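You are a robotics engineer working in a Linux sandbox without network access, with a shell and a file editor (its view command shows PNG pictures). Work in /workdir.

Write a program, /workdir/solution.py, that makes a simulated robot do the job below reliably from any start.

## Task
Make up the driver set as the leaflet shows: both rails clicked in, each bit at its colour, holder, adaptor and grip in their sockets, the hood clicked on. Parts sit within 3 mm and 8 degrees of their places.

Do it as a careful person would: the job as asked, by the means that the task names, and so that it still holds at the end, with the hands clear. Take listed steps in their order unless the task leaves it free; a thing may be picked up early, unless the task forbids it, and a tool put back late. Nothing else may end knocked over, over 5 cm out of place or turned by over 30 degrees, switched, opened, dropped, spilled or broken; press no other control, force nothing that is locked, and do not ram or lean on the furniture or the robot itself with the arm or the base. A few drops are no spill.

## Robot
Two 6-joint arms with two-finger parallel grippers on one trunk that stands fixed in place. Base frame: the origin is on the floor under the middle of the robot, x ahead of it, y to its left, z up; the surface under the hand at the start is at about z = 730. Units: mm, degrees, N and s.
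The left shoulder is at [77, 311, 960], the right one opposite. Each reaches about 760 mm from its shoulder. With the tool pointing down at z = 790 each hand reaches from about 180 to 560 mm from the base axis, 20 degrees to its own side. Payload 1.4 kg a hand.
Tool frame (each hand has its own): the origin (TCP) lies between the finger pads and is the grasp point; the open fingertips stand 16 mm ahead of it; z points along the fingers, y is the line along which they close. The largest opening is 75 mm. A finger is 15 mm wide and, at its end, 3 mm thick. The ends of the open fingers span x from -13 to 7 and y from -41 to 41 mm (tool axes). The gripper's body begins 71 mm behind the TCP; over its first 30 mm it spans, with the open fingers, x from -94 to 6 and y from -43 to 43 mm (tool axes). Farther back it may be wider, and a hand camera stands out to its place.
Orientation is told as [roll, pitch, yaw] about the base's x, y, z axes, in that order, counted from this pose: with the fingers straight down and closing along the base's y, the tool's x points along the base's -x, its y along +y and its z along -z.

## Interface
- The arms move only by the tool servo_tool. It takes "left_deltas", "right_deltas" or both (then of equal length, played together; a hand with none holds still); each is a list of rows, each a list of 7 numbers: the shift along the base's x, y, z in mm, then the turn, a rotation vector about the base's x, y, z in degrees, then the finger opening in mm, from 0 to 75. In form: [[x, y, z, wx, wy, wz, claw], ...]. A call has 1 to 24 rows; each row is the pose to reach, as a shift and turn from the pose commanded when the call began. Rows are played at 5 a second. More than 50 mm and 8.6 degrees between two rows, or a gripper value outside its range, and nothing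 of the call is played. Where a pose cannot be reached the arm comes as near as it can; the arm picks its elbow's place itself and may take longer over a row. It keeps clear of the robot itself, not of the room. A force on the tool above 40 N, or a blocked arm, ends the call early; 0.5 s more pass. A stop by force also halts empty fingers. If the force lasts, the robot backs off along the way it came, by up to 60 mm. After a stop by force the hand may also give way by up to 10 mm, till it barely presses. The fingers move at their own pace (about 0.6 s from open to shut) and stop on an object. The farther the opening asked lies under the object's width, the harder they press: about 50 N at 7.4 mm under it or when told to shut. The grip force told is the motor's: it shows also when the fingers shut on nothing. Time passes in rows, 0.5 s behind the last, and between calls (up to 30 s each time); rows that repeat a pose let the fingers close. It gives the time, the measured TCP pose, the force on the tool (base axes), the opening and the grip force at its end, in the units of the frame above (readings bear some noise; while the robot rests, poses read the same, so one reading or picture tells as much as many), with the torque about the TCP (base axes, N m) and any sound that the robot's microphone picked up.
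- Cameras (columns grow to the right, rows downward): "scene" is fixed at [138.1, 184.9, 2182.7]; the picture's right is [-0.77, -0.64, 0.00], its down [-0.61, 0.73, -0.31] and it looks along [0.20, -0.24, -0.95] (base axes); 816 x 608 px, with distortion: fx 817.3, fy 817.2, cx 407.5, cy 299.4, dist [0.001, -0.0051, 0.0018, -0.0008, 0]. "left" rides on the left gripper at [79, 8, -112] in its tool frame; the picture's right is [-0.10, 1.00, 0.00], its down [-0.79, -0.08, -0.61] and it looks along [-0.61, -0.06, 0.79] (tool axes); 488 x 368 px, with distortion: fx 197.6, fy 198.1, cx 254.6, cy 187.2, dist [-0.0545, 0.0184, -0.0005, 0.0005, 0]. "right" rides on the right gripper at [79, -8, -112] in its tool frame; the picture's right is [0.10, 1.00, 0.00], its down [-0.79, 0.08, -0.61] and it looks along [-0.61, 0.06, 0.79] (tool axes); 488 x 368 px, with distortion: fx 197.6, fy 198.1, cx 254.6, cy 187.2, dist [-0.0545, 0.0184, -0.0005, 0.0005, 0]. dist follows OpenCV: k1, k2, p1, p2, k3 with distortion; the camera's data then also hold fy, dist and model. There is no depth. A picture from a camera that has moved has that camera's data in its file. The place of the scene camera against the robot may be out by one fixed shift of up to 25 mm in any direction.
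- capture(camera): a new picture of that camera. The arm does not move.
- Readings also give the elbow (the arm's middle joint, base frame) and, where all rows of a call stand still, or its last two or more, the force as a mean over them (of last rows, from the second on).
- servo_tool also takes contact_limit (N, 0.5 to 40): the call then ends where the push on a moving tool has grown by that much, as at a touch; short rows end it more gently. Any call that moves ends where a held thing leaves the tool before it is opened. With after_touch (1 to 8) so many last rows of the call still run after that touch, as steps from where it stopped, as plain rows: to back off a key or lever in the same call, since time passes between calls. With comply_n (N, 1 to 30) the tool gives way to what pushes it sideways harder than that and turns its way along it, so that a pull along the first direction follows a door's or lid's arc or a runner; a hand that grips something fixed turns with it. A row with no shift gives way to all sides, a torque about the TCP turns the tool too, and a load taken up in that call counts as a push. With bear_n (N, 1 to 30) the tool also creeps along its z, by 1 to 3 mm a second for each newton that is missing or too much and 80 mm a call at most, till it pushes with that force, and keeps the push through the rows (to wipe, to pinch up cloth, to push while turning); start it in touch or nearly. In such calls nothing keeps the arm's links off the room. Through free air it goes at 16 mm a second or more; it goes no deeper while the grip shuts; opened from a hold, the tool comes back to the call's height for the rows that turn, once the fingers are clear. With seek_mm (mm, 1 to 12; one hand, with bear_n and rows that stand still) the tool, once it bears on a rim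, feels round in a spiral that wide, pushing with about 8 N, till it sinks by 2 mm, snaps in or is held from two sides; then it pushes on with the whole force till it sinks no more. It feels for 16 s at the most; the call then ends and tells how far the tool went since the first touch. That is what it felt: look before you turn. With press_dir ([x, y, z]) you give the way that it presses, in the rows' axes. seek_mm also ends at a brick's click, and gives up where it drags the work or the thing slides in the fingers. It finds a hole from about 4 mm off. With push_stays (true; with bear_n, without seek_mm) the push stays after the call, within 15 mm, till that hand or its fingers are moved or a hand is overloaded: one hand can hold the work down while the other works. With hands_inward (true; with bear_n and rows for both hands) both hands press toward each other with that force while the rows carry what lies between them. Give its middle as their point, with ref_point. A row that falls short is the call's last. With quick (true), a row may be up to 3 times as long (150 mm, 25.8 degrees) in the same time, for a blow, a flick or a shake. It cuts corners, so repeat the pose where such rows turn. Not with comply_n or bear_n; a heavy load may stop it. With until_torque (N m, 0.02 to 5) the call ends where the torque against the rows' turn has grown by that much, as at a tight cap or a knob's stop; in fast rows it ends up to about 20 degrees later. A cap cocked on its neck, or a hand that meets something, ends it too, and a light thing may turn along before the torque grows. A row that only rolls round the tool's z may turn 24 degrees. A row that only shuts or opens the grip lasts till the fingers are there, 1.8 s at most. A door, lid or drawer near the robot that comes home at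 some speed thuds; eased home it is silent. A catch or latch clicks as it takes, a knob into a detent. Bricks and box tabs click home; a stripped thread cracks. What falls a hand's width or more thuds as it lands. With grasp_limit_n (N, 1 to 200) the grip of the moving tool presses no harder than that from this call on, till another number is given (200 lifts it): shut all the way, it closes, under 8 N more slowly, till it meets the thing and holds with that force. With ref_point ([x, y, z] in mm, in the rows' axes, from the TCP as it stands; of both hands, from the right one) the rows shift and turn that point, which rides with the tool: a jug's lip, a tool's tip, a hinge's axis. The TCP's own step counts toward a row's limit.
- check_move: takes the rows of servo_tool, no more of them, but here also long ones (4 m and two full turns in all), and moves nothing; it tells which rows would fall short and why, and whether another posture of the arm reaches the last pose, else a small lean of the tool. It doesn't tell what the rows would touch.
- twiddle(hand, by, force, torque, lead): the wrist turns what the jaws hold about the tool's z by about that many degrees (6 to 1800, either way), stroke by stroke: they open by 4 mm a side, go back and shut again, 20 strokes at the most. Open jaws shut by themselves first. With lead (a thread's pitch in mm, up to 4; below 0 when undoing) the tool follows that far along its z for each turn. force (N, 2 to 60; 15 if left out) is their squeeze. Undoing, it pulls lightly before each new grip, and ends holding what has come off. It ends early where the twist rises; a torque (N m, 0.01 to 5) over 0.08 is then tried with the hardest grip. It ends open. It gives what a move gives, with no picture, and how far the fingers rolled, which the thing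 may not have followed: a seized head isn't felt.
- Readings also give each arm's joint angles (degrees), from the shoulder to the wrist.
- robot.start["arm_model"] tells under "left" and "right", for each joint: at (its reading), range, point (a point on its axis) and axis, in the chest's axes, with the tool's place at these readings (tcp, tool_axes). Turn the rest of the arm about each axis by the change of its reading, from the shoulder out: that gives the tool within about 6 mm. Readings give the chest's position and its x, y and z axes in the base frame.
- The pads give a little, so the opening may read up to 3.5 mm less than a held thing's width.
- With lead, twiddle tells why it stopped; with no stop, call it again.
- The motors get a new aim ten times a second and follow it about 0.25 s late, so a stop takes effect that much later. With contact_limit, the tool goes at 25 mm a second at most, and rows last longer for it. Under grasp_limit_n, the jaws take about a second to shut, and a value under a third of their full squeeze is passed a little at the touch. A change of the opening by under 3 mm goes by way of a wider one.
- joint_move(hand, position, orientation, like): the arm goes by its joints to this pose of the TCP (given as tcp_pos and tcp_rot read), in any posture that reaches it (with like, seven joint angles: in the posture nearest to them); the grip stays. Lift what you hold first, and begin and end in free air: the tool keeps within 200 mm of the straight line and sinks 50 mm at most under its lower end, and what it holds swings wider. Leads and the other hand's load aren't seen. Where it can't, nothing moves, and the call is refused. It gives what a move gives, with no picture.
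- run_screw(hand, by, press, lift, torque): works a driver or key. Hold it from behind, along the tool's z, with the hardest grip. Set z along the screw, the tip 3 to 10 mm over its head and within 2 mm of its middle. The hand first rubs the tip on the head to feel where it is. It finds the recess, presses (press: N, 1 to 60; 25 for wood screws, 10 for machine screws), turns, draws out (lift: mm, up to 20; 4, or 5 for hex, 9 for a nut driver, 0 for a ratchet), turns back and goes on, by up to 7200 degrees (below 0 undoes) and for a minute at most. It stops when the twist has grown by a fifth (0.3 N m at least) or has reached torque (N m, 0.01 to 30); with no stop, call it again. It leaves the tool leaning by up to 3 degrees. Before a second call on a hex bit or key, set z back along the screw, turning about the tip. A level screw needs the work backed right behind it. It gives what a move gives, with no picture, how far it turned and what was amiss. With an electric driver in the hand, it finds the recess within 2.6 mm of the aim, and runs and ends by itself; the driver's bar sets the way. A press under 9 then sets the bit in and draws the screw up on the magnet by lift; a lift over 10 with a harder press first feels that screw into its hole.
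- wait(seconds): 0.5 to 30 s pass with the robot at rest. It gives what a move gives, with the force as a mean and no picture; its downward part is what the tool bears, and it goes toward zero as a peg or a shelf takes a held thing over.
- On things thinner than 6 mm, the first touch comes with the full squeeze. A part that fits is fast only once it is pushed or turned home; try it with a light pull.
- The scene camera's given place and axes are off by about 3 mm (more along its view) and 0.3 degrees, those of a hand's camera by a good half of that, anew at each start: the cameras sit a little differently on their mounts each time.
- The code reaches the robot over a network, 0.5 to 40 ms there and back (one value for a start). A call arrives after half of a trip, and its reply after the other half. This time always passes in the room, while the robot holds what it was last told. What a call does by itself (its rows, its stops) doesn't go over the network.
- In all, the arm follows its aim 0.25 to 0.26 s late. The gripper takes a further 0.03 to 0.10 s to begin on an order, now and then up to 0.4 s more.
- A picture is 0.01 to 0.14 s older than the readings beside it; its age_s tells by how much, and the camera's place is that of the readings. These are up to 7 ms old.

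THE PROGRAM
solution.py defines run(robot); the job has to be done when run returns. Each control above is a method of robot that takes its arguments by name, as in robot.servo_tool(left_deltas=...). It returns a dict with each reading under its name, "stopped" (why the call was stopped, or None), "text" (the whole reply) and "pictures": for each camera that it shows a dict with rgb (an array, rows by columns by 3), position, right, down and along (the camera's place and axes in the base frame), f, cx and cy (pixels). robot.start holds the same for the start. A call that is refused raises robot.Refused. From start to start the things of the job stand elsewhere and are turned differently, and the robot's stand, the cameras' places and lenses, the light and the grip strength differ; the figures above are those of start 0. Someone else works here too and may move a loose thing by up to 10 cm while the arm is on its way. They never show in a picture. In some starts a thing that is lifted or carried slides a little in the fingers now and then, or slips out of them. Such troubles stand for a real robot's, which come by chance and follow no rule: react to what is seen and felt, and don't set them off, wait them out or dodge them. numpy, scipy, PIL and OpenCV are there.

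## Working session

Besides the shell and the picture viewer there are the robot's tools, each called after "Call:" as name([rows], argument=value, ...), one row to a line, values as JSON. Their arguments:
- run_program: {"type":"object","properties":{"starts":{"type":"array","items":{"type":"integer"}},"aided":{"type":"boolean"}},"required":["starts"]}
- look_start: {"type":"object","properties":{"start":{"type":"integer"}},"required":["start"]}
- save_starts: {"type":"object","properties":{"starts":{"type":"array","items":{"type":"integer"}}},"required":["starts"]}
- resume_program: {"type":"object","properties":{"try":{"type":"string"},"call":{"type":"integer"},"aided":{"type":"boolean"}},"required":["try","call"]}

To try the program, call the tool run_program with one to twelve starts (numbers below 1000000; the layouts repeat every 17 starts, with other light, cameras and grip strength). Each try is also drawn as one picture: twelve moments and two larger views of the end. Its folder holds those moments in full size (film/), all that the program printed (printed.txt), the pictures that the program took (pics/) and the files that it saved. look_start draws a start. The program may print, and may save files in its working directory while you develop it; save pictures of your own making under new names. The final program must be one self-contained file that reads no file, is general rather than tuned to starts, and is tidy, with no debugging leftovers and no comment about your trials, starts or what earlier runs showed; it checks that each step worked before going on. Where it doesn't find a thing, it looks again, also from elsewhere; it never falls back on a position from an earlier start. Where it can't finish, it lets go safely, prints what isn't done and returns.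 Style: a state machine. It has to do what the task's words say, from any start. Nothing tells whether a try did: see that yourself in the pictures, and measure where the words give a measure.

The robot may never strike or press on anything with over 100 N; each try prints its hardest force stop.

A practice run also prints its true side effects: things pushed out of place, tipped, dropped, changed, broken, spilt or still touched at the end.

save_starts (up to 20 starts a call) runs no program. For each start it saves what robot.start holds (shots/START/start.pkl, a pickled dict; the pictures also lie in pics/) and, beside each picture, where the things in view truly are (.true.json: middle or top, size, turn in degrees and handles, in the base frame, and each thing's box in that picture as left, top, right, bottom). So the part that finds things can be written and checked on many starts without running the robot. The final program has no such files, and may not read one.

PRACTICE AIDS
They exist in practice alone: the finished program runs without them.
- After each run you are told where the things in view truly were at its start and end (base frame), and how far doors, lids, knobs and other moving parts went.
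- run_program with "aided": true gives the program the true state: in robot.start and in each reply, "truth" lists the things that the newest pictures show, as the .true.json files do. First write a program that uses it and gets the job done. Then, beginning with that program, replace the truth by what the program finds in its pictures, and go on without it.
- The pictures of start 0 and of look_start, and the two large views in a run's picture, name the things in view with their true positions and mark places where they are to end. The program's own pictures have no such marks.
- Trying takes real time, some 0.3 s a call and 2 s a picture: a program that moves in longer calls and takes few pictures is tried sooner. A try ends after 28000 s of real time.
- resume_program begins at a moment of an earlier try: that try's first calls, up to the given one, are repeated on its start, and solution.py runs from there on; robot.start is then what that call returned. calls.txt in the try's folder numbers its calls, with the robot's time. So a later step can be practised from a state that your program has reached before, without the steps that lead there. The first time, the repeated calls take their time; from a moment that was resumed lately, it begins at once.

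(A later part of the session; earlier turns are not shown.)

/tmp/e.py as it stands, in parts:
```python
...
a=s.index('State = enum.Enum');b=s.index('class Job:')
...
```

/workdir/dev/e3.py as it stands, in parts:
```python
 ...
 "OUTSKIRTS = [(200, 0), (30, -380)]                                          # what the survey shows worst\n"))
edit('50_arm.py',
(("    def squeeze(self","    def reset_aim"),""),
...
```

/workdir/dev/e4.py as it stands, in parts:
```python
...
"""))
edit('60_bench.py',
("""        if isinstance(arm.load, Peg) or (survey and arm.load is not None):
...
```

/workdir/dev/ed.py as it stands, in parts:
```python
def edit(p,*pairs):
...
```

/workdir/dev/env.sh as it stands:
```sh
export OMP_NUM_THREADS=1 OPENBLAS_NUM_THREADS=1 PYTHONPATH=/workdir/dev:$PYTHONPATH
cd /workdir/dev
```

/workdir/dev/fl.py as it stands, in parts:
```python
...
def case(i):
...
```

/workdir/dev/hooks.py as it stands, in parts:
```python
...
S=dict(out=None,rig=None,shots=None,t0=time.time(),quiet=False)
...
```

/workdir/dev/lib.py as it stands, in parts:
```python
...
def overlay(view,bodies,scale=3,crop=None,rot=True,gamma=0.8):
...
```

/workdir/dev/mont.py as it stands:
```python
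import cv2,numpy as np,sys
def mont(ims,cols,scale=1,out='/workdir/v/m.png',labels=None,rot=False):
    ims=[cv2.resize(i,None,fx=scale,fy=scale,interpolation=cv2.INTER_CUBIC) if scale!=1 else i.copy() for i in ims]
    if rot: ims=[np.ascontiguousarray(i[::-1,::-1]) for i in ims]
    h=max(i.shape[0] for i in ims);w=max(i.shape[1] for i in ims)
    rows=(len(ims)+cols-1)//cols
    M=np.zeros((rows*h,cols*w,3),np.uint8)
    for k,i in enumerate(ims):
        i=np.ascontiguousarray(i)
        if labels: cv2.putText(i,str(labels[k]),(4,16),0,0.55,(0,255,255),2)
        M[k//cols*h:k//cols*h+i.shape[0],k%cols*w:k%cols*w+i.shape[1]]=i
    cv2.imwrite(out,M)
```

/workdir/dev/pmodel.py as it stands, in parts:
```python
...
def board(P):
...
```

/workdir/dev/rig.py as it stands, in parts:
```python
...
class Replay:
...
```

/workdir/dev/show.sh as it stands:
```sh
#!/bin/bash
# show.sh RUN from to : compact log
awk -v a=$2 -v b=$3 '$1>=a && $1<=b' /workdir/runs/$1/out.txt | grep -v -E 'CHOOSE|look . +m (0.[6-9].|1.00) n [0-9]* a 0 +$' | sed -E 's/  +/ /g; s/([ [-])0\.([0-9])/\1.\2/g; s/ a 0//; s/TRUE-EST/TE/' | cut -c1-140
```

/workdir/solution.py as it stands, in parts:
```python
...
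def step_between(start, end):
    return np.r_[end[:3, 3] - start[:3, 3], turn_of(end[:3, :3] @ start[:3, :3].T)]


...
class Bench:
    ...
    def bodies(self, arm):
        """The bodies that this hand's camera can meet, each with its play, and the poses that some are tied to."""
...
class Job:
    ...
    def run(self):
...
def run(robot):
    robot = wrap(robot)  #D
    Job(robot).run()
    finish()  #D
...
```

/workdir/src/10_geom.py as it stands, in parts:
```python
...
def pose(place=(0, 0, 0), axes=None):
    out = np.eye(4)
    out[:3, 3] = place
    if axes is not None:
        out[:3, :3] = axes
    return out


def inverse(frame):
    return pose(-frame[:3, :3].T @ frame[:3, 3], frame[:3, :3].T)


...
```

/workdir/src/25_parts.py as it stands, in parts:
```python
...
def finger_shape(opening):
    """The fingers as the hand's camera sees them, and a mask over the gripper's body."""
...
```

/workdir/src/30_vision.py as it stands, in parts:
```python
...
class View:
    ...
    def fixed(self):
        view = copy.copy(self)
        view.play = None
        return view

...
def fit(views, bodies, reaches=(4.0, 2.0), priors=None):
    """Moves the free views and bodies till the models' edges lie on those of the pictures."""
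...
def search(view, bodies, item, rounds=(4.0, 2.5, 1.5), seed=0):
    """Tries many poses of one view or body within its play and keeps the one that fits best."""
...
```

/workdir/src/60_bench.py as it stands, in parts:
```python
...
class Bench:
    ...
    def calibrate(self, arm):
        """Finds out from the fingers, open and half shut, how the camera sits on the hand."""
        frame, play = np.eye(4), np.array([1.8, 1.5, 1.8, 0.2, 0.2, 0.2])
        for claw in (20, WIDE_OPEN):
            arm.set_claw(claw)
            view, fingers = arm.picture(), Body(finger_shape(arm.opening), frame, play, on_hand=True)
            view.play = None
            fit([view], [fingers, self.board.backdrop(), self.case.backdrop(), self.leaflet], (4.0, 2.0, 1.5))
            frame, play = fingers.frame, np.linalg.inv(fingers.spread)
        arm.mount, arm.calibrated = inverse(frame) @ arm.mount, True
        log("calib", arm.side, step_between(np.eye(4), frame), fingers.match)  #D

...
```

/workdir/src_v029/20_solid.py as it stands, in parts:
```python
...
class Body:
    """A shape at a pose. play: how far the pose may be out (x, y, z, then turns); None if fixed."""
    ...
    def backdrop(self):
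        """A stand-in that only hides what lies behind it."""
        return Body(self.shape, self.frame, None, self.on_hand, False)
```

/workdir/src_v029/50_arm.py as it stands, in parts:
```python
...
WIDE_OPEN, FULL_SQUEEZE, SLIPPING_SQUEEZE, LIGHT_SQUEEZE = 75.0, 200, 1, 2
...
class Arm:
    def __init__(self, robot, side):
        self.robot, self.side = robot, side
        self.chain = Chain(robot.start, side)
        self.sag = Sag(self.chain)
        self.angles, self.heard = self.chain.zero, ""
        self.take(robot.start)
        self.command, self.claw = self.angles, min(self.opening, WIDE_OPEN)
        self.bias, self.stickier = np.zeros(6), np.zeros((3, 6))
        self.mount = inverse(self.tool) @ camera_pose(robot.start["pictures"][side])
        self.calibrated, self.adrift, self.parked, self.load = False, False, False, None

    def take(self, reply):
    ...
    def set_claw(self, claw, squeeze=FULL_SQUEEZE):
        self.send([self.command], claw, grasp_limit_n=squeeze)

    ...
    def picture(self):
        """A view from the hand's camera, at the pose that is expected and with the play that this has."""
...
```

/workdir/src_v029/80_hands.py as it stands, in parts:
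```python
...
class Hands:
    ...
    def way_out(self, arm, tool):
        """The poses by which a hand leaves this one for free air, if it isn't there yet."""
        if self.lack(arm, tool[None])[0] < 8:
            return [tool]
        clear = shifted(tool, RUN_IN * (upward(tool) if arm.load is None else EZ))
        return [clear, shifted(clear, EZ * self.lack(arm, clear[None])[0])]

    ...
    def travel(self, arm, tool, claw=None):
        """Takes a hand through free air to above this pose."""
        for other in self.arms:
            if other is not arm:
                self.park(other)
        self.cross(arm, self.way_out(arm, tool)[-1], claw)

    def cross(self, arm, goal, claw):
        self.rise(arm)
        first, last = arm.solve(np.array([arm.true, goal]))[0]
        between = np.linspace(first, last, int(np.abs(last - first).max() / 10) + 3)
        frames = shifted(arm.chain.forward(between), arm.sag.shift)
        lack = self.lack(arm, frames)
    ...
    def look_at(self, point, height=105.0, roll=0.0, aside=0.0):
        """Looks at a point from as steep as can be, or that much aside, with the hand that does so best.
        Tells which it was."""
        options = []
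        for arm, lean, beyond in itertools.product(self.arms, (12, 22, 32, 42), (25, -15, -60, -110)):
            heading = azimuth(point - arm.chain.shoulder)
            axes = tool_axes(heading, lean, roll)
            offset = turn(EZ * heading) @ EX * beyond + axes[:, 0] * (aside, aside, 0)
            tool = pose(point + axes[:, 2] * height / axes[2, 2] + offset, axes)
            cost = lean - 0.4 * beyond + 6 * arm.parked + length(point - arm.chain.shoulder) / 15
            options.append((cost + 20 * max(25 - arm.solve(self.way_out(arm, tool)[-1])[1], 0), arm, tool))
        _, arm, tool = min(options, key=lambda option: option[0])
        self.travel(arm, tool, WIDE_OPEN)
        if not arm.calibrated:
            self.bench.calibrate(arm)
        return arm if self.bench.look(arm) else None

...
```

```bash
. /workdir/dev/env.sh; grep -E "calib|board|leaflet" ../runs/038_start137/out.txt | head; grep -n "def shot" -A45 hooks.py | head -90; for s in 136 137 138 139 140 141 142 143 144 145; do echo $s; grep calib ../runs/038_start$s/out.txt | cut -c1-120; done
```

```text
1 board [450.9 -82.5 738.2] 0.70
1 leaflet [240.2 87.9 -10.0 -0.00 1.17 -2.9] 1.00
7 calib left [0.70 0.14 -1.18 -0.07 -0.14 0.19] 0.99
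14 calib right [-0.88 -0.02 2.3 -0.38 0.18 0.42] 0.29
28:def shot(arm,view,bodies,placed):
29-    if S['out'] or S.get('verbose'): log('  look',arm.side[0],'LOST' if not placed else '','m',view.match,'n',int(view.seen),'a',view.attempt,('held %.2f'%arm.load.match) if arm.load is not None else '',truth(arm,view,bodies))
30-    if S['shots']:
31-        pickle.dump(dict(n=S['rig'].n,side=arm.side,frame=view.frame,mount=view.mount,opening=arm.opening,placed=placed,prior=arm.true,fixed=[b.frame for b in bodies[:3]],parts=[(b.name,b.frame,b.on_hand,b.used,b.seen,b.match) for b in bodies[4:]]),S['shots']);S['shots'].flush()
32-def finish(): log('END cpu %.0f real %.0f'%(time.process_time(),time.time()-S['t0']))
33-
34-TN={'rail':'bit rail','holder':'silver bit holder','adaptor':'gold socket adaptor','grip':'stubby grip','hood':'clear hood'}
35-def truth(arm,view,bodies):
36-    T=getattr(S['rig'],'last',{}).get('truth') or [];p=arm.load
37-    for t in T:
38-        if t['name']=='driver set board': S['board']=np.array(t['centre'])-(40,0,2)
39-    if p is None or 'board' not in S: return ''
40-    f=view.frame@p.frame;c=f[:3,:3]@p.middle+f[:3,3]-bodies[0].frame[:3,3];c=bodies[0].frame[:3,:3].T@c+S['board']
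41-    E=[(np.array(t['centre'])-c,t) for t in T if t['name']==TN.get(p.name,p.name.replace(' bit',' collar bit'))]
42-    if not E: return ''
43-    e,t=min(E,key=lambda x:np.linalg.norm(x[0]));return 'TRUE-EST '+fmt(e)+' tilt %s/%.0f'%(t.get('tilt',0),np.degrees(np.arccos(min(f[2,2],1))))
44-
45-class Dropper:
46-    "lets parts fall on purpose, to try the recovery"
47-    def __init__(s,robot):
48-        s.robot=robot;s.start=robot.start;s.Refused=robot.Refused
49-        r=np.random.default_rng(int(abs(robot.start['pictures']['scene']['rgb'].sum()))+VAR.get('seed',0));s.plan={}
50-        for n in ['rail']+[c+' bit' for c in 'red orange yellow green blue purple pink white'.split()]+['holder','adaptor','grip','hood']:
51-            if r.random()<VAR['drops'].get(n,VAR['drops']['bit'] if 'bit' in n else 0): s.plan[n]=(r.choice(['LIFT','CROSS','DOWN'],p=[.25,.35,.4]),r.uniform(.55,1) if n else 0,r.random())
52-    def __getattr__(s,name):
53-        if name.startswith('__'): raise AttributeError(name)
54-        def call(**kw):
55-            p=s.plan.get(S.get('part'))
56-            if name=='servo_tool' and p and p[0]==S.get('state'):
57-                key=list(kw)[0];rows=kw[key];side=key[:-7]
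58-                if len(rows)>=7:
59-                    del s.plan[S['part']];k=int((len(rows)-3)*(p[1] if p[0]=='LIFT' else p[2]*(.75 if p[0]=='DOWN' else 1)))
60-                    w=min(75,(58 if S['part']=='hood' else 20)+14)
61-                    o=dict(s.robot.servo_tool(**{key:rows[:k+1]+[r[:6]+[w] for r in rows[k+1:k+3]]+[rows[min(k+2,len(rows)-1)][:6]+[c] for c in(w,0,0)]}))
62-                    o['stopped']='dropped on purpose';log('DROP',S['part'],p[0],np.array(o[side+'_tcp_pos']));return o
63-            return getattr(s.robot,name)(**kw)
64-        return call
136
7 calib left [0.86 0.16 -2.8 0.11 -0.13 0.09] 0.96
16 calib right [-0.30 -0.12 2.6 -0.06 0.01 -0.02] 0.84
137
7 calib left [0.70 0.14 -1.18 -0.07 -0.14 0.19] 0.99
14 calib right [-0.88 -0.02 2.3 -0.38 0.18 0.42] 0.29
138
7 calib left [2.2 0.38 -0.76 -0.01 0.06 0.01] 0.94
16 calib right [-1.7 -0.56 -1.30 0.02 -0.03 -0.05] 0.82
139
7 calib left [1.48 -0.46 1.20 0.07 0.06 0.12] 0.97
14 calib right [-2.0 0.58 1.17 0.10 -0.02 0.02] 0.98
140
7 calib left [-1.6 -0.78 0.35 0.01 -0.01 0.24] 0.99
14 calib right [-2.0 0.37 0.04 0.22 -0.04 -0.12] 0.94
141
7 calib left [0.80 -1.6 1.29 -0.05 -0.01 0.19] 0.98
16 calib right [0.59 2.0 -0.03 0.09 0.07 0.06] 0.88
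142
7 calib left [1.46 -0.77 1.07 0.06 -0.10 0.14] 0.97
14 calib right [-2.5 0.70 1.30 0.14 0.02 0.11] 0.97
143
7 calib left [-0.34 2.1 0.21 -0.02 0.05 0.08] 0.92
16 calib right [-0.96 -0.05 -0.09 0.11 0.02 -0.21] 0.85
144
7 calib left [-2.6 0.31 -0.11 0.11 0.02 0.12] 0.99
16 calib right [0.41 -0.24 -0.89 0.16 0.12 0.19] 0.86
145
7 calib left [-0.76 0.48 -0.82 -0.08 0.01 0.18] 1.00
16 calib right [0.87 -0.67 0.58 -0.02 0.02 0.13] 0.85
```

```bash
. /workdir/dev/env.sh; ./show.sh 038_start137 150 335 | grep -E "GRASP|shut|dip|push|slid|LET_GO|TE|check" | cut -c1-130
```

```text
157 GRASP red bit left
163 shut 10.40 [11.6 .00 37.8]
165 look l m .76 n 432 held .46 TE [-.08 1.10 -.19] tilt 0/0
165 slid red bit [-.31 .07 -.86 .01 .00 -.00] .46 .59 33.20 34.50
167 look l m .89 n 883 held .49 TE [.34 -.62 -.62] tilt 1/1
169 look l m .93 n 900 held .48 TE [.10 -.67 -.15] tilt 0/0
172 look l m .92 n 917 held .49 TE [.61 -1.18 -.64] tilt 0/0
173 dip -> [-1.02 .25 8.7 .22 .77 .41]
175 look l m .90 n 819 held .42 TE [.51 -.88 -.23] tilt 0/0
175 push 5 2 .00 -> [-.38 .90 .46 .14 .03 .41] [4.9 -3.2 1.10] 
175 LET_GO red bit left
179 check red bit [2.1 -.03 .11 -.34] 23.50 .92
181 GRASP orange bit left
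186 shut 10.40 [12.2 -.00 36.6]
188 look l m .84 n 462 held .61 TE [.54 -.46 .42] tilt 1/0
190 look l m .88 n 688 held .62 TE [-.24 -.73 -.15] tilt 1/0
192 look l m .90 n 669 held .48 TE [.15 -.37 .03] tilt 0/1
200 look l m .88 n 646 held .55 TE [.34 -.12 .68] tilt 1/0
203 dip -> [-.49 .59 9.1 .11 .49 -2.3]
205 look l m .90 n 643 held .47 TE [-.21 -.34 .68] tilt 0/0
205 push 5 2 .00 -> [.44 .83 2.6 .16 .09 -2.4] [-.40 .70 2.5] 
207 look l m .89 n 630 held .55 TE [-.13 -.31 .22] tilt 1/0
207 push 3.09 3 .00 -> [.23 .50 .05 .05 -.04 -1.8] [3.6 -1.20 7.0] 
207 LET_GO orange bit left
211 check orange bit [2.7 .19 .13 -.40] 21.60 .98
213 GRASP yellow bit left
218 shut 10.40 [17.4 -.00 35.1]
220 look l m .86 n 680 held .56 TE [.15 -.13 -.05] tilt 2/2
222 look l m .91 n 579 held .51 TE [-.40 -.14 -.07] tilt 0/0
224 look l m .92 n 661 held .46 TE [-.13 .03 .22] tilt 0/0
231 look l m .89 n 681 held .54 TE [-.26 .06 -.39] tilt 1/1
234 dip -> [-.85 .11 9.8 -.01 -.09 -2.6]
236 look l m .88 n 670 held .60 TE [-.09 -.34 .01] tilt 0/0
236 push 5 2 .00 -> [-.05 -.44 1.28 .01 .14 -2.7] [-1.10 .60 1.8] 
236 LET_GO yellow bit left
240 check yellow bit [2.7 -.16 .38 .02] 22.60 .95
242 GRASP green bit left
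249 shut 10.40 [17.9 .00 34.1]
251 look l m .81 n 595 held .50 TE [.20 -.27 .25] tilt 0/0
253 look l m .92 n 594 held .49 TE [.15 -.14 .32] tilt 0/0
255 look l m .90 n 536 held .38 TE [-.05 -.18 .62] tilt 0/1
264 look l m .90 n 542 held .42 TE [.12 .13 .61] tilt 0/0
265 dip -> [.70 .12 12.9 -.03 .53 .84]
267 look l m .93 n 515 held .31 TE [.43 -.17 .39] tilt 0/0
267 push 5 2 .00 -> [-.28 .45 4.9 .01 -.16 .69] [-.10 -2.2 1.30] 
269 look l m .90 n 523 held .40 TE [.25 -.18 .36] tilt 0/0
269 push 5.41 3 .00 -> [.08 .34 -.04 .14 .04 .93] [-3.5 2.9 5.3] 
269 LET_GO green bit left
273 check green bit [2.0 -.31 .21 .33] 22.60 .77
277 GRASP blue bit right
284 shut 10.40 [16.4 -.00 35.9]
286 look r m .92 n 912 held .25 TE [.07 2.7 .36] tilt 2/2
288 look r m .93 n 634 held .25 TE [-1.7 1.5 -.58] tilt 1/0
290 look r m .93 n 659 held .23 TE [-2.2 1.6 .27] tilt 1/0
299 look r m .90 n 639 held .29 TE [-2.0 1.17 .19] tilt 1/1
301 dip -> [.07 .35 10.6 -.66 .17 -.10]
303 look r m .91 n 633 held .26 TE [-1.18 1.41 .33] tilt 1/1
303 push 5 2 .00 -> [1.7 -.53 1.9 -.24 -.67 -.03] [.60 1.7 2.8] 
305 look r m .89 n 636 held .27 TE [-1.47 1.40 .04] tilt 1/0
305 push 2.44 3 .00 -> [1.8 -.46 .24 .06 -.16 -.05] [-4.3 -1.7 5.1] 
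305 LET_GO blue bit right
309 check blue bit [2.3 -.30 -.00 .33] 28.80 .89
311 GRASP purple bit right
318 shut 10.30 [26.0 -.00 26.8]
320 look r m .98 n 361 held .17 TE [1.02 2.6 .03] tilt 1/0
322 look r m .92 n 649 held .27 TE [-1.20 2.1 -.49] tilt 1/1
324 look r m .91 n 816 held .21 TE [-1.9 1.8 .19] tilt 1/0
331 look r m .90 n 764 held .16 TE [-1.8 1.7 -.51] tilt 0/0
333 dip -> [.08 .16 11.7 .33 .25 .91]
335 look r m .90 n 811 held .23 TE [-1.9 2.1 -.30] tilt 0/0
335 push 5 2 .00 -> [.63 .51 12.6 .44 .03 .89] [-.50 -2.2 8.7] 
```

```bash
. /workdir/dev/env.sh; grep -h " calib " ../runs/0{2[2-9],3}*/out.txt | awk '{print $NF}' | sort -n | awk '{printf "%s ", $1}'; echo; grep " calib " ../runs/0{2[2-9],3}*/out.txt | awk '$NF<0.75'; cat ds.py; cat t84.py; ls ../runs/038_start137/pics | head -20
```

```text
0.29 0.76 0.78 0.79 0.79 0.79 0.80 0.80 0.81 0.81 0.81 0.81 0.81 0.81 0.82 0.82 0.82 0.82 0.82 0.82 0.82 0.83 0.83 0.83 0.84 0.84 0.84 0.84 0.85 0.85 0.85 0.85 0.85 0.85 0.85 0.85 0.85 0.86 0.86 0.86 0.86 0.86 0.86 0.87 0.87 0.87 0.87 0.87 0.88 0.88 0.88 0.89 0.89 0.90 0.90 0.90 0.90 0.91 0.91 0.92 0.92 0.92 0.92 0.93 0.93 0.93 0.93 0.93 0.93 0.93 0.93 0.93 0.94 0.94 0.94 0.94 0.94 0.94 0.94 0.94 0.94 0.94 0.94 0.94 0.94 0.94 0.95 0.95 0.95 0.95 0.95 0.95 0.95 0.95 0.95 0.95 0.95 0.96 0.96 0.96 0.96 0.96 0.96 0.96 0.96 0.96 0.96 0.97 0.97 0.97 0.97 0.97 0.97 0.97 0.97 0.97 0.97 0.97 0.97 0.97 0.97 0.97 0.97 0.97 0.97 0.98 0.98 0.98 0.98 0.98 0.98 0.98 0.98 0.98 0.98 0.98 0.98 0.98 0.98 0.98 0.98 0.98 0.98 0.98 0.98 0.99 0.99 0.99 0.99 0.99 0.99 0.99 0.99 0.99 0.99 0.99 0.99 1.00 1.00 1.00 1.00 1.00 1.00 1.00 1.00 1.00 1.00 1.00 1.00 1.00 1.00 1.00 1.00 1.00 1.00 1.00 1.00 1.00 1.00 1.00 1.00 1.00 1.00 1.00 
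../runs/038_start137/out.txt:14 calib right [-0.88 -0.02 2.3 -0.38 0.18 0.42] 0.29
from lib import *
from rig import load
import hooks;hooks.S['quiet']=True
TN={'rail':'bit rail','holder':'silver bit holder','adaptor':'gold socket adaptor','grip':'stubby grip','hood':'clear hood'}
def tname(n): return TN.get(n,n.replace(' bit',' collar bit'))
PARTS={p.name:p for p in set_of_parts()};BOARD,CASES,LEAF=board_shape(),case_shape(),leaflet_shape()
def tframe(p,t,flip=1):
    tilt=t.get('tilt',0);ax=turn(EZ*t['yaw'])@(turn(EX*tilt*flip) if isinstance(p,Block) else turn(EY*tilt*flip))
    return pose(np.array(t['centre'])-ax@p.middle,ax)
def looks(run,only=None):
    C=load(f'/workdir/runs/{run}/calls.pkl');s0=int(run.split('start')[1])%17;known={}
    for c in C:
        for t in c[2].get('truth',[]) or []:
            if 'centre' in t: known[(t['name'],*np.round(t['centre']))]=t
    for s in load(f'/workdir/runs/{run}/shots.pkl'):
        if only and s['n'] not in only: continue
        v=View(C[s['n']][2]['pictures'][s['side']],s['frame'],s['mount']);M=s['fixed'][0]@pose(-np.array(CASE[s0]+(740,)))
        B=[Body(BOARD,s['fixed'][0]),Body(CASES,s['fixed'][1]),Body(LEAF,s['fixed'][2],used=False),Body(finger_shape(s['opening']),np.eye(4),on_hand=True,used=False)]
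        K=[Body(PARTS[n].shape,f,None,h,u) for n,f,h,u,_,_ in s['parts']]
        T=[(n,M@tframe(p,t),t) for n,p in PARTS.items() for t in known.values() if t['name']==tname(n)]
        yield s,v,B,K,T
RUNS14=[f'014_start{k}' for k in(4,8,15,0,12,7,14,16)]
if __name__=='__main__':
    run,ks,sc=sys.argv[1],eval(sys.argv[2]),float(sys.argv[3]);crop=eval(sys.argv[5]) if len(sys.argv)>5 else None;raw=len(sys.argv)>6
    ims=[];L=[]
    for s,v,B,K,T in looks(run,ks):
        if raw: B=[Body(BOARD,pose((0,0,-1e4)))];K=[]
        ims.append(overlay(v,B+K,sc,crop));L.append(s['n'])
    mont(ims,int(sys.argv[4]),1,'/workdir/v/a.png',L)
from lib import *
import hooks;hooks.S['quiet']=True
from rig import Replay,Halt
import solution as S
r=Replay(sys.argv[1],int(sys.argv[3]));hooks.S['rig']=r;job=S.Job(r)
on=S.Arm.note
def note(s,tool,rough):
    b=getattr(s,'true',None);on(s,tool,rough)
    if r.n>=int(sys.argv[2]): print(r.n,'note',np.round(S.step_between(b,s.true),1),'err',np.round(S.step_between(s.tool,s.true),1),np.round(s.angles,1), np.round(job.part.frame[:3,3],1))
S.Arm.note=note
ol=S.Arm.learn
def learn(s,view):
    b=s.true;ol(s,view)
    if r.n>=int(sys.argv[2]): print(r.n,'learn',np.round(S.step_between(b,s.true),1),'gp-view',np.round(S.step_between(s.true,S.nudged(s.tool,s.sag.expect(s.angles)[0])),1),np.round(np.sqrt(np.diag(view.spread)),2),np.round(job.part.frame[:3,3],1))
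S.Arm.learn=learn
try: job.run()
except Halt as e: print(e)
000_left.json
000_left.png
000_right.json
000_right.png
000_scene.json
000_scene.png
001_scene.json
001_scene.png
006_left.json
006_left.png
008_left.json
008_left.png
009_left.json
009_left.png
015_right.json
015_right.png
017_right.json
017_right.png
018_right.json
018_right.png
```

```bash
cd /workdir; cat src/30_vision.py; grep -n "def finger_shape" -A16 src/*.py
```

```text
# ---------------------------------------------------------------------------------------------
# Vision: the edges of the models are matched to the edges in a picture.
# ---------------------------------------------------------------------------------------------

TAP = 0.5                                   # spacing of the readings across an edge, px
TAPS = (np.arange(16) - 7.5) * TAP
NEAR = 15.0                                 # nothing closer to a camera is looked at
GAMMA = 2.2                                 # of the cameras


def slope_filter(count, blur):
    """Takes readings across an edge to their blurred slope."""
    gaps = (np.arange(count - 1)[:, None] - np.arange(count - 1)[None, :]) * TAP
    smooth = np.exp(-0.5 * (gaps / blur) ** 2) * TAP / (blur * np.sqrt(2 * np.pi))
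    return (smooth @ np.diff(np.eye(count), axis=0) / TAP).astype(np.float32)


def as_light(colours):
    """Runs of colours as amounts of light, in which a lens blurs evenly, on about their own scale."""
    level = colours.mean(axis=(-2, -1), keepdims=True) + 8
    return level / GAMMA * ((colours + 8) / level) ** GAMMA


class View:
    """An undistorted picture. Its camera sits at mount on a carrier (a tool) whose pose is frame."""

    def __init__(self, picture, frame=None, mount=None):
        lens = np.array([[picture["f"], 0, picture["cx"]], [0, picture.get("fy", picture["f"]), picture["cy"]],
                         [0, 0, 1]])
        rows, columns = picture["rgb"].shape[:2]
        self.f, self.centre = float(picture["f"]), np.array([picture["cx"] + 16.0, picture["cy"] + 12.0])
        plain = np.array([[self.f, 0, self.centre[0]], [0, self.f, self.centre[1]], [0, 0, 1]])
        mx, my = cv2.initUndistortRectifyMap(lens, np.asarray(picture.get("dist", np.zeros(5)), float), None,
                                             plain, (columns + 32, rows + 24), cv2.CV_32FC1)
        self.image = cv2.remap(picture["rgb"].astype(np.float32), mx, my, cv2.INTER_CUBIC,
                               borderMode=cv2.BORDER_REPLICATE).clip(0, 255)
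        self.valid = (mx > 4) & (my > 4) & (mx < columns - 5) & (my < rows - 5)
        self.frame = camera_pose(picture) if frame is None else frame
        self.mount = np.eye(4) if mount is None else mount
        self.play, self.blurred = None, {}

    @property
    def camera(self):
        return self.frame @ self.mount

    def fixed(self):
        view = copy.copy(self)
        view.play = None
        return view

    def placing(self, body):
        """The pose of a body in the camera's frame."""
        return inverse(self.mount if body.on_hand else self.camera) @ body.frame

    def pixels(self, points):
        return points[..., :2] / np.maximum(points[..., 2:], NEAR) * self.f + self.centre

    def project(self, points):
        return self.pixels(carry(inverse(self.camera), points))

    def inside(self, pixels):
        at = np.clip(np.round(pixels), 0, np.array(self.valid.shape[::-1]) - 1).astype(int)
        return self.valid[at[..., 1], at[..., 0]]

    def read(self, pixels):
        grid = pixels.astype(np.float32)
        return cv2.remap(self.image, grid[..., 0], grid[..., 1], cv2.INTER_LINEAR, borderMode=cv2.BORDER_REPLICATE)

    def slopes(self, blur):
        """The picture's slopes to the right and downward, scaled so that a clear edge has length 1."""
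        if blur not in self.blurred:
            soft = cv2.GaussianBlur(self.image, (0, 0), blur)
            both = np.dstack([cv2.Sobel(soft, cv2.CV_32F, 1, 0), cv2.Sobel(soft, cv2.CV_32F, 0, 1)]) / 8
            size = np.sqrt(np.sum(both ** 2, axis=2, keepdims=True))
            self.blurred[blur] = both / (size + 7.0 / blur) * self.valid[..., None]
        return self.blurred[blur]

    def ground(self, pixels, height):
        """Where the rays of these pixels meet a level plane."""
        flat = (np.asarray(pixels, float) - self.centre) / self.f
        rays = np.concatenate([flat, np.ones(flat.shape[:-1] + (1,))], -1) @ self.camera[:3, :3].T
        return self.camera[:3, 3] + rays * (height - self.camera[2, 3]) / rays[..., 2:]

    def cast(self, bodies, pixels):
        """What the models show at these pixels: colour, depth, the body's number and its trust."""
        u, v = pixels.reshape(-1, 2).T.astype(np.float32)
        rays = np.c_[(u - self.centre[0]) / self.f, (v - self.centre[1]) / self.f, np.ones(len(u))]
        colour = np.tile(np.float32(UNKNOWN), (len(u), 1))
        depth, owner, trust = np.full(len(u), 1e5), np.full(len(u), -1), np.ones(len(u))
        for number, body in enumerate(bodies):
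            placing = self.placing(body)
            eye, up = inverse(placing)[:3, 3], self.camera[2, :3] @ placing[:3, :3]
            corners = carry(placing, body.shape.corners)
            drawn, first = self.pixels(corners), body.shape.first_corner
            low, high = np.minimum.reduceat(drawn, first), np.maximum.reduceat(drawn, first)
            cut = np.minimum.reduceat(corners[:, 2], first) < NEAR
            low[cut], high[cut] = -1e5, 1e5
            wanted = ((np.maximum.reduceat(corners[:, 2], first) > NEAR) & (low[:, 0] < u.max())
                      & (high[:, 0] > u.min()) & (low[:, 1] < v.max()) & (high[:, 1] > v.min()))
            for k in np.flatnonzero(wanted):
                piece = body.shape.pieces[k]
                near = np.flatnonzero((u > low[k, 0]) & (u < high[k, 0]) & (v > low[k, 1]) & (v < high[k, 1]))
                if not len(near):
                    continue
                rate = (piece.normals @ placing[:3, :3].T) @ rays[near].T + 1e-12
                reach = (piece.offsets - piece.normals @ eye)[:, None] / rate
                entries = np.where(rate < 0, reach, -1e9)
                entry = entries.max(0)
                hit = (entry < np.where(rate > 0, reach, 1e9).min(0)) & (entry > 0) & (entry < depth[near])
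                near = near[hit]
                lit = (piece.normals @ up).clip(0)[entries[:, hit].argmax(0)]
                colour[near] = np.c_[1 - lit, lit] @ piece.colours
                depth[near], owner[near], trust[near] = entry[hit], number, piece.trust
        size = pixels.shape[:-1]
        return colour.reshape(size + (3,)), depth.reshape(size), owner.reshape(size), trust.reshape(size)


def camera_pose(picture):
    axes = np.column_stack([picture["right"], picture["down"], picture["along"]])
    return pose(picture["position"], Rotation.from_matrix(axes).as_matrix())


class Edges:
    """Points on the model edges that a view should show, with the change of colour across each."""

    def __init__(self, view, bodies, spacing=3.0):
        found = [self.along_edges(view, body, spacing) + (number,) for number, body in enumerate(bodies)
                 if body.used]
        local, seen, across, weight = (np.concatenate([f[k] for f in found]) for k in range(4))
        owner = np.concatenate([np.full(len(f[0]), f[4]) for f in found])
        keep = np.zeros(len(local), bool)
        slope = np.zeros((len(local), len(TAPS) - 1, 3), np.float32)
        pixels = view.pixels(seen)
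        if len(local):
            colour, depth, shown, trust = view.cast(bodies, pixels[:, None] + TAPS[:, None] * across[:, None])
            gap = np.abs(depth[:, 7:9] - seen[:, 2:]) < 1.0 + 2.0 * seen[:, 2:] / view.f
            keep = (gap & (shown[:, 7:9] == owner[:, None])).any(1) & (trust[:, 3:-3].min(1) > 0)
            keep &= np.linalg.norm(colour[:, 7] - colour[:, 8], axis=1) > 12
            slope = slope_filter(len(TAPS), 0.9) @ as_light(colour)
            slope *= np.exp(-0.5 * ((TAPS[1:] - TAP / 2) / 1.6) ** 2).astype(np.float32)[:, None]
        self.local, self.pixels, self.across = local[keep], pixels[keep], across[keep]
        self.weight, self.owner, self.slope = weight[keep], owner[keep], slope[keep]

    @staticmethod
    def along_edges(view, body, spacing):
        shape, placing = body.shape, view.placing(body)
        facing = (shape.normals @ inverse(placing)[:3, 3] > shape.offsets)[shape.faces]
        ends = carry(placing, shape.ends)
        drawn = (facing[:, 0] != facing[:, 1]) | (shape.sharp & facing[:, 0])
        drawn &= (shape.trust > 0) & (ends[:, :, 2].max(1) > NEAR)
        ends, trust = ends[drawn], shape.trust[drawn]
        run = ends[:, 1] - ends[:, 0]
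        for k in (0, 1):
            behind = ends[:, k, 2] < NEAR
            ends[behind, k] += run[behind] * ((NEAR - ends[behind, k, 2]) / run[behind, 2])[:, None]
        flat = view.pixels(ends)
        span = np.linalg.norm(flat[:, 1] - flat[:, 0], axis=1)
        gap = np.where(span > 150, 2.5 * spacing, spacing)
        counts = np.diff(np.floor(np.r_[0, np.cumsum(span / gap)] + 0.5)).astype(int)
        edge = np.repeat(np.arange(len(span)), counts)
        share = (np.arange(len(edge)) - np.repeat(np.cumsum(counts) - counts, counts) + 0.5) / counts[edge]
        near, far = (1 - share) / ends[edge, 0, 2], share / ends[edge, 1, 2]
        seen = (ends[edge, 0] * near[:, None] + ends[edge, 1] * far[:, None]) / (near + far)[:, None]
        across = unit(flat[:, 1] - flat[:, 0])[edge][:, ::-1] * [1, -1]
        keep = view.inside(view.pixels(seen))
        return carry(inverse(placing), seen[keep]), seen[keep], across[keep], trust[edge][keep]

    def match(self, view, reach):
        """For each point: how far across its edge the picture shows it, and how alike (0 to 1)."""
        steps = int(round(reach / TAP))
        line = (np.arange(len(TAPS) + 2 * steps) - 7.5 - steps) * TAP
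        colour = view.read(self.pixels[:, None] + line[:, None] * self.across[:, None])
        slope = slope_filter(len(line), 0.5) @ as_light(colour)
        windows = np.lib.stride_tricks.sliding_window_view(slope, len(TAPS) - 1, axis=1)
        wanted = self.slope / np.linalg.norm(self.slope, axis=(1, 2), keepdims=True)
        answer = np.einsum("nsct,ntc->ns", windows, wanted)
        taper = np.exp(-0.5 * ((TAPS[1:] - TAP / 2) / 2.2) ** 2)
        power = np.einsum("nsct,t->ns", windows ** 2, taper)
        floor = 4.0 + 0.12 * np.linalg.norm(self.slope, axis=(1, 2))[:, None]
        alike = answer / np.sqrt(power + floor ** 2)
        peaks = (answer[:, 1:-1] >= answer[:, :-2]) & (answer[:, 1:-1] >= answer[:, 2:])
        liking = np.where(peaks, alike[:, 1:-1] - 0.12 * (np.arange(1 - steps, steps) / steps) ** 2, -1)
        best, rows = liking.argmax(1) + 1, np.arange(len(liking))
        left, middle, right = (answer[rows, best + k] for k in (-1, 0, 1))
        fine = np.clip((right - left) / np.maximum(2 * (2 * middle - left - right), 1e-6), -0.5, 0.5)
        return (best - steps + fine) * TAP, np.where(liking.max(1) > -1, alike[rows, best], 0).clip(0, 1)

    def motion(self, view, bodies, free):
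        """Where the points are drawn now, and how they move in the picture with each free pose."""
        seen = np.zeros((len(self.local), 3))
        moves = np.zeros((len(self.local), 3, 6 * len(free)))
        for number, body in enumerate(bodies):
            rows = np.flatnonzero(self.owner == number)
            if not len(rows):
                continue
            seen[rows] = carry(view.placing(body), self.local[rows])
            placed = carry(body.frame, self.local[rows])
            back = (view.mount if body.on_hand else view.camera)[:3, :3].T
            for k, item in enumerate(free):
                if item is body or (item is view and not body.on_hand):
                    arm = np.radians(placed - item.frame[:3, 3])
                    spin = np.stack([np.cross(axis, arm) for axis in np.eye(3)], axis=2)
                    both = np.concatenate([np.broadcast_to(np.eye(3), spin.shape), spin], axis=2)
                    moves[rows, :, 6 * k:6 * k + 6] = back @ both * (1 if item is body else -1)
        depth = np.maximum(seen[:, 2], NEAR)[:, None, None]
        return view.pixels(seen), view.f * (moves[:, :2] - seen[:, :2, None] / depth * moves[:, 2:]) / depth


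def stiffness(play):
    """Weights of a pose's prior, from six spreads or from a full matrix of weights."""
    play = np.asarray(play, float)
    return np.diag(1 / play ** 2) if play.ndim == 1 else play


def fit(views, bodies, reaches=(4.0, 2.0), priors=None):
    """Moves the free views and bodies till the models' edges lie on those of the pictures."""
    free = [item for item in views + bodies if item.play is not None]
    priors = priors or {}
    priors = [priors.get(item, item.frame) for item in free]
    held = np.zeros((6 * len(free),) * 2)
    for k, item in enumerate(free):
        held[6 * k:6 * k + 6, 6 * k:6 * k + 6] = stiffness(item.play)
    normal = held
    for reach in reaches:
        found = []
        for view in views:
            edges = Edges(view, bodies)
            if len(edges.local):
                offset, alike = edges.match(view, reach)
                found.append((view, edges, np.sum(edges.pixels * edges.across, axis=1) + offset, alike))
        tally = np.zeros((len(bodies), 2))
        for width in np.linspace(reach + 0.5, max(0.4 * reach, 1.0), 4):
            normal = held.copy()
            pull = held @ np.concatenate([step_between(i.frame, p) for i, p in zip(free, priors)] or [[]])
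            tally[:] = 0
            for view, edges, target, alike in found:
                pixels, moves = edges.motion(view, bodies, free)
                slope = np.einsum("nc,nck->nk", edges.across, moves)
                miss = target - np.sum(pixels * edges.across, axis=1)
                good = np.clip((alike - 0.35) / 0.4, 0, 1)
                weight = edges.weight * good * np.clip(1 - (miss / width) ** 2, 0, 1) ** 2 / (0.5 * width) ** 2
                normal += slope.T @ (slope * weight[:, None])
                pull += slope.T @ (miss * weight)
                np.add.at(tally, edges.owner, edges.weight[:, None] * np.c_[np.ones(len(miss)),
                                                                            good * (np.abs(miss) < 1.0)])
            if free:
                for item, step in zip(free, np.linalg.solve(normal, pull).reshape(-1, 6)):
                    item.frame = nudged(item.frame, step)
    for body, (seen, matched) in zip(bodies, tally):
        body.seen, body.match = seen, matched / max(seen, 1e-6)
    if free:
        spread = np.linalg.inv(normal)
        for k, item in enumerate(free):
            item.spread = spread[6 * k:6 * k + 6, 6 * k:6 * k + 6]


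def edge_score(slopes, edges, pixels):
    """For each guess of where the edge points are drawn: how well the picture agrees, up to 1."""
    wanted = unit(edges.slope.sum(1))
    wanted = np.c_[wanted * edges.across[:, :1], wanted * edges.across[:, 1:]] * edges.weight[:, None]
    at = np.clip(pixels + 0.5, 0, np.array(slopes.shape[1::-1]) - 1).astype(np.int32)
    there = slopes.reshape(-1, 6)[at[..., 1] * slopes.shape[1] + at[..., 0]]
    return there.reshape(len(at), -1) @ wanted.ravel().astype(np.float32) / edges.weight.sum()


def search(view, bodies, item, rounds=(4.0, 2.5, 1.5), seed=0):
    """Tries many poses of one view or body within its play and keeps the one that fits best."""
    edges = Edges(view, bodies, spacing=6.0 if item is view else 2.5)
    if len(edges.local) < 8:
        return
    pixels, moves = edges.motion(view, bodies, [item])
    moves = moves.reshape(-1, 6).astype(np.float32)
    held = stiffness(item.play)
    chance = np.random.default_rng(seed)
    centre, scatter = np.zeros(6), np.linalg.inv(held) * 1.5
    for blur in rounds:
        slopes = view.slopes(blur)
        for _ in range(2):
            steps = np.vstack([centre, chance.multivariate_normal(centre, scatter, 500)])
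            drawn = pixels.astype(np.float32) + (steps.astype(np.float32) @ moves.T).reshape(len(steps), -1, 2)
            score = edge_score(slopes, edges, drawn) - 0.002 * np.sum(steps @ held * steps, axis=1)
            best = steps[np.argsort(-score)[:20]]
            centre, scatter = best[0], np.cov(best.T) + 0.05 * scatter
    item.frame = nudged(item.frame, centre)


def sweep(view, bodies, body, frames, blur):
    """Puts a body at that one of the frames at which its edges fit the picture best, and tells how well."""
    edges, slopes = Edges(view, bodies, spacing=6.0), view.slopes(blur)
    if not len(edges.local):
        return 0.0
    batches = np.array_split(inverse(view.camera) @ frames, len(frames) // 1000 + 1)
    scores = np.concatenate([edge_score(slopes, edges, view.pixels(carry_each(some, edges.local))) for some in batches])
    body.frame = frames[scores.argmax()]
    return scores.max()
src/25_parts.py:108:def finger_shape(opening):
src/25_parts.py-109-    """The fingers as the hand's camera sees them, and a mask over the gripper's body."""
src/25_parts.py-110-    grey = (52, 52, 54)
src/25_parts.py-111-    pieces = [box((-100, 12), about(0, max(96, opening + 60)), (-135, -44), grey, None, 0)]
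src/25_parts.py-112-    for s in (1, -1):
src/25_parts.py-113-        rings = [[(near, s * (opening / 2 + inner), z), (near, s * (opening / 2 + outer), z),
src/25_parts.py-114-                  (far, s * (opening / 2 + outer), z), (far, s * (opening / 2 + inner), z)]
src/25_parts.py-115-                 for z, near, far, inner, outer in ((14.1, 7.6, -4.3, -0.4, 2.5), (-12.2, 7.3, -28.3, 0.2, 7.3),
src/25_parts.py-116-                                                    (-44.5, 6.7, -60, 1.0, 21.3))]
src/25_parts.py-117-        pieces += [Piece(rings[0], rings[1], grey), Piece(rings[1], rings[2], grey)]
src/25_parts.py-118-    return Shape(pieces)
```

```bash
. /workdir/dev/env.sh; cat lib.py | head -60; cat > t85.py <<'E'
from lib import *
import hooks;hooks.S['quiet']=True
from rig import Replay,Halt
import solution as S
r=Replay(sys.argv[1],int(sys.argv[2]));hooks.S['rig']=r;job=S.Job(r)
ims=[]
of=S.fit
def fit2(views,bodies,*a,**k):
    hand=bodies[0].on_hand and bodies[0].play is not None
    if hand and r.n>10: ims.append(overlay(views[0],bodies,1.5))
    of(views,bodies,*a,**k)
    if hand:
        print(r.n,bodies[0].match,bodies[0].seen,np.round(S.step_between(np.eye(4),bodies[0].frame),2))
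        if r.n>10: ims.append(overlay(views[0],bodies,1.5))
S.fit=fit2
try: job.run()
except Halt as e: print(e)
mont(ims,2,1,'/workdir/v/a.png')
E
python3 t85.py 038_start137 16
```

```text
import glob,pickle,json,sys,time,os
for _f in sorted(glob.glob('/workdir/src/*.py')): exec(compile(open(_f).read(),_f,'exec'))
from mont import mont
np.set_printoptions(precision=2,suppress=True,linewidth=180)
CASE={0:(520,-130),1:(470,-80),2:(520,-30),3:(470,-130),4:(470,-80),5:(520,-80),6:(470,-130),7:(470,20),8:(470,-80),9:(470,-30),10:(470,-30),11:(470,20),12:(520,20),13:(470,-80),14:(520,-130),15:(470,-130),16:(470,20)}
def tcp(o,side): return pose(o[side+'_tcp_pos'],Rotation.from_euler('xyz',o[side+'_tcp_rot'],degrees=True).as_matrix()@TOOL_DOWN)
def overlay(view,bodies,scale=3,crop=None,rot=True,gamma=0.8):
    im=(255*(view.image/255)**gamma).astype(np.uint8)[:,:,::-1]
    im=cv2.resize(im,None,fx=scale,fy=scale,interpolation=cv2.INTER_CUBIC)
    e=Edges(view,bodies)
    if len(e.local):
        off,al=e.match(view,2.)
        for p,o,a in zip(e.pixels,off,al):
            c=(0,255,0) if a>.55 and abs(o)<.5 else (0,255,255) if a>.55 and abs(o)<1 else (0,0,255)
            cv2.circle(im,tuple(np.round(((p+.5)*scale-.5)*4).astype(int)),4,c,-1,cv2.LINE_AA,2)
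    if crop is not None:
        x0,y0,x1,y1=[max(0,int(v*scale)) for v in crop];im=im[y0:y1,x0:x1]
    return np.ascontiguousarray(im[::-1,::-1] if rot else im)
5 0.9552238805970149 67.0 [ 1.44  0.21 -2.48 -0.04 -0.06  0.1 ]
7 0.9886363636363636 88.0 [ 0.7   0.14 -1.18 -0.07 -0.14  0.19]
12 0.4433957635319199 65.0 [ 1.   -0.4  -1.36 -0.19  0.11  0.07]
14 0.29313357401330636 84.0 [-0.88 -0.02  2.32 -0.38  0.18  0.42]
end at 16
```

View /workdir/v/a.png

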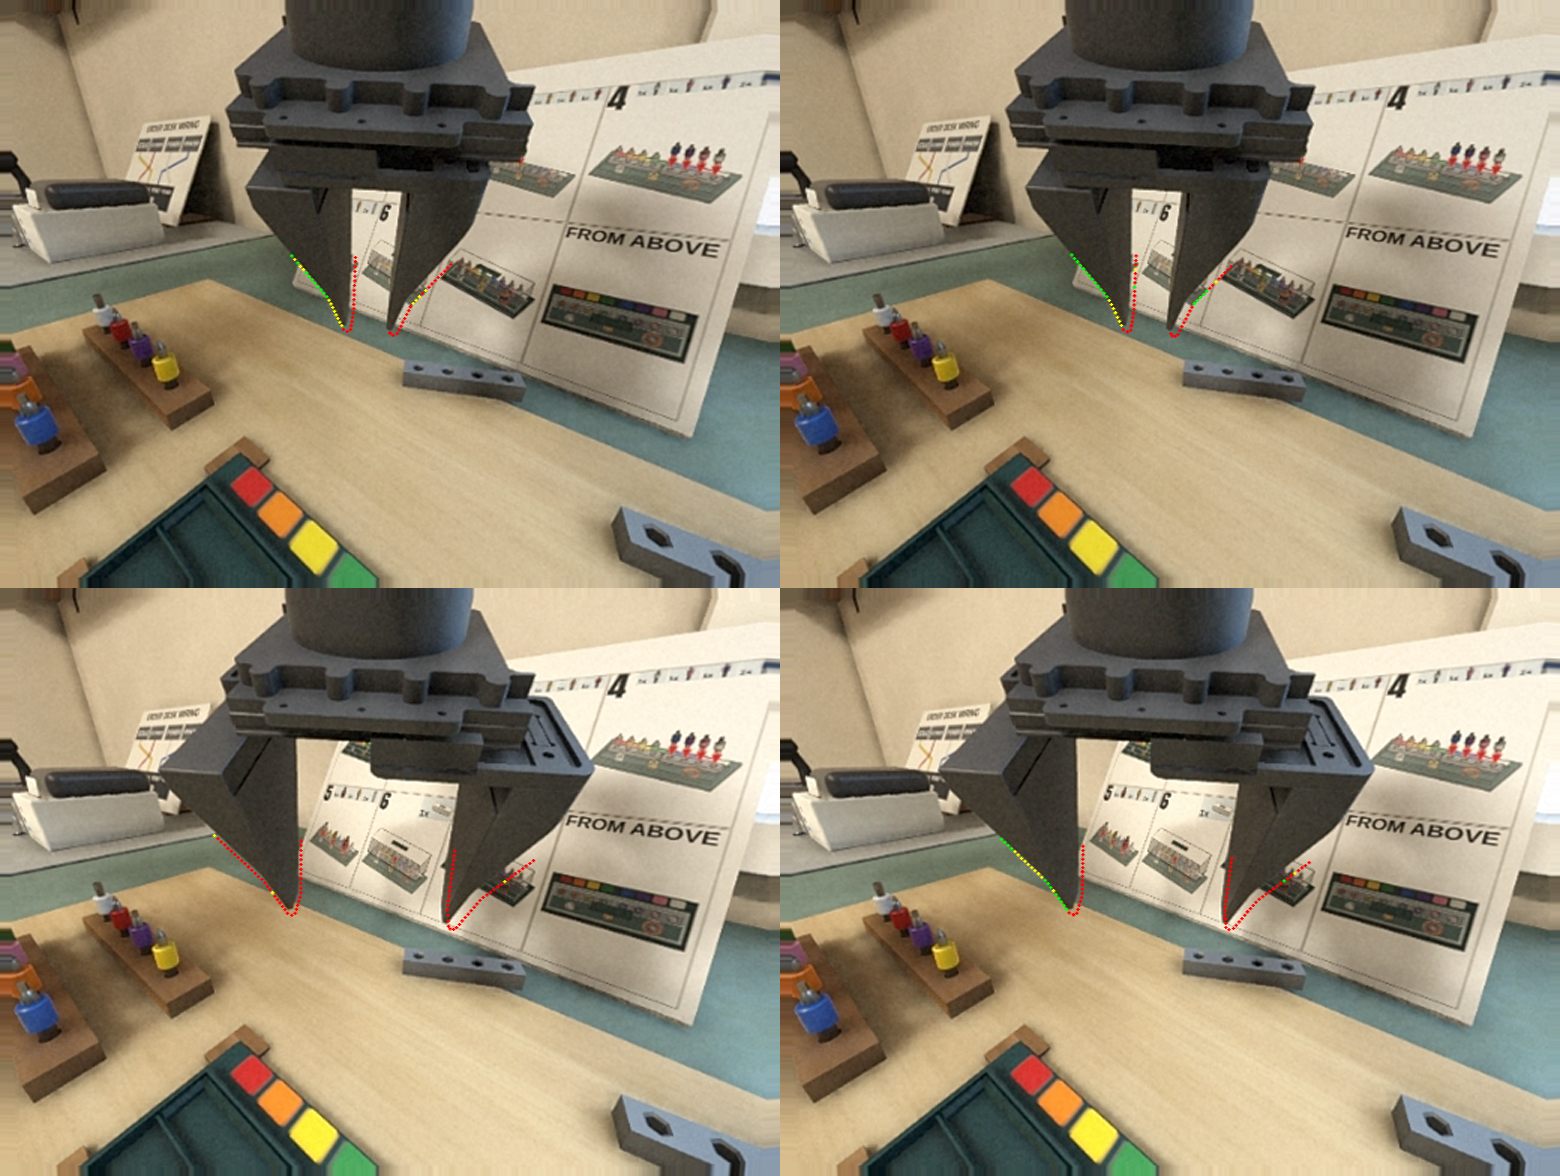

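```bash
. /workdir/dev/env.sh; cp -r ../src ../src_v030; python3 - <<'E'
from ed import edit
edit('60_bench.py',('''        """Finds out from the fingers, open and half shut, how the camera sits on the hand."""
        frame, play = np.eye(4), np.array([1.8, 1.5, 1.8, 0.2, 0.2, 0.2])
        for claw in (20, WIDE_OPEN):
            arm.set_claw(claw)
            view, fingers = arm.picture(), Body(finger_shape(arm.opening), frame, play, on_hand=True)
            view.play = None
            fit([view], [fingers, self.board.backdrop(), self.case.backdrop(), self.leaflet], (4.0, 2.0, 1.5))
            frame, play = fingers.frame, np.linalg.inv(fingers.spread)
        arm.mount, arm.calibrated = inverse(frame) @ arm.mount, True
''','''        """Finds out from the fingers, half shut and open, how the camera sits on the hand. A fit counts if it is
        the best so far."""
        frame, play = np.eye(4), np.array([1.8, 1.5, 1.8, 0.2, 0.2, 0.2])
        for claw in (20, WIDE_OPEN):
            arm.set_claw(claw)
            view, fingers = arm.picture().fixed(), Body(finger_shape(arm.opening), frame, play, on_hand=True)
            bodies = [fingers, self.board.backdrop(), self.case.backdrop(), self.leaflet]
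            search(view, bodies, fingers)
            fit([view], bodies, (4.0, 2.0, 1.5), {fingers: frame})
            frame, play = fingers.frame, np.linalg.inv(fingers.spread)
        if fingers.match > max(arm.mount_match, 0.5):
            arm.mount, arm.mount_match = inverse(frame) @ arm.mount, fingers.match
'''))
edit('50_arm.py',('''        self.calibrated, self.adrift, self.parked, self.load = False, False, False, None
''','''        self.mount_match, self.adrift, self.parked, self.load = 0.0, False, False, None
'''))
edit('80_hands.py',('''        """Takes a hand through free air to above this pose."""
''','''        """Takes a hand through free air to above this pose. There its camera is calibrated, if it is not yet."""
'''),('''        self.cross(arm, self.way_out(arm, tool)[-1], claw)

''','''        self.cross(arm, self.way_out(arm, tool)[-1], claw)
        if arm.mount_match < 0.7 and arm.load is None:
            self.bench.calibrate(arm)
            if claw != arm.claw:
                arm.set_claw(claw)

'''),('''        if not arm.calibrated:
            self.bench.calibrate(arm)
''',''))
E
grep -n "calibrated\|travel(" ../src/*.py; cd ..; python3 build.py; cd dev; ls ../runs/*/calls.pkl | wc -l; grep -n "class Replay" -A25 rig.py; df -h /workdir | tail -1
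```

```text
../src/80_hands.py:42:    def travel(self, arm, tool, claw=None):
../src/80_hands.py:43:        """Takes a hand through free air to above this pose. There its camera is calibrated, if it is not yet."""
../src/80_hands.py:81:        self.travel(arm, tool, WIDE_OPEN)
../src/90_job.py:152:        self.hands.travel(self.arm, opened(planned @ tool, PICK_GAP), width + 2 * PICK_GAP)
../src/90_job.py:169:        self.hands.travel(arm, goal(), 0)
../src/90_job.py:250:        self.hands.travel(arm, self.way.release @ inverse(planned))
2569 lines
138
23:class Replay:
24-    replay=True
25-    class Refused(Exception): pass
26-    def __init__(s,run,stop=10**9): s.C=load(f'/workdir/runs/{run}/calls.pkl');s.start=s.last=s.C[0][2];s.n=0;s.stop=stop
27-    def __getattr__(s,name):
28-        if name.startswith('__'): raise AttributeError(name)
29-        def call(**kw):
30-            if s.n>=s.stop or s.n+1>=len(s.C): raise Halt('end at %d'%s.n)
31-            if s.C[s.n+1][0]!=name: raise Halt('diverged at %d: %s, was %s'%(s.n+1,name,s.C[s.n+1][0]))
32-            s.n+=1;o=s.last=s.C[s.n][2]
33-            if 'refused' in o: raise s.Refused(o['refused'])
34-            return o
35-        return call
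36-class Resumed:
37-    "replays the first n calls of a run, then goes live"
38-    def __init__(s,robot,run,n): s.robot=robot;s.old=Replay(run);s.k=n;s.start=s.old.start;s.Refused=robot.Refused
39-    def __getattr__(s,name):
40-        if name.startswith('__'): raise AttributeError(name)
41-        def call(**kw):
42-            if s.old.n<s.k:
43-                try: return getattr(s.old,name)(**kw)
44-                except s.old.Refused as e: raise s.Refused(str(e))
45-            return getattr(s.robot,name)(**kw)
46-        return call
/dev/vda        252G   18G   64G  22% /
```

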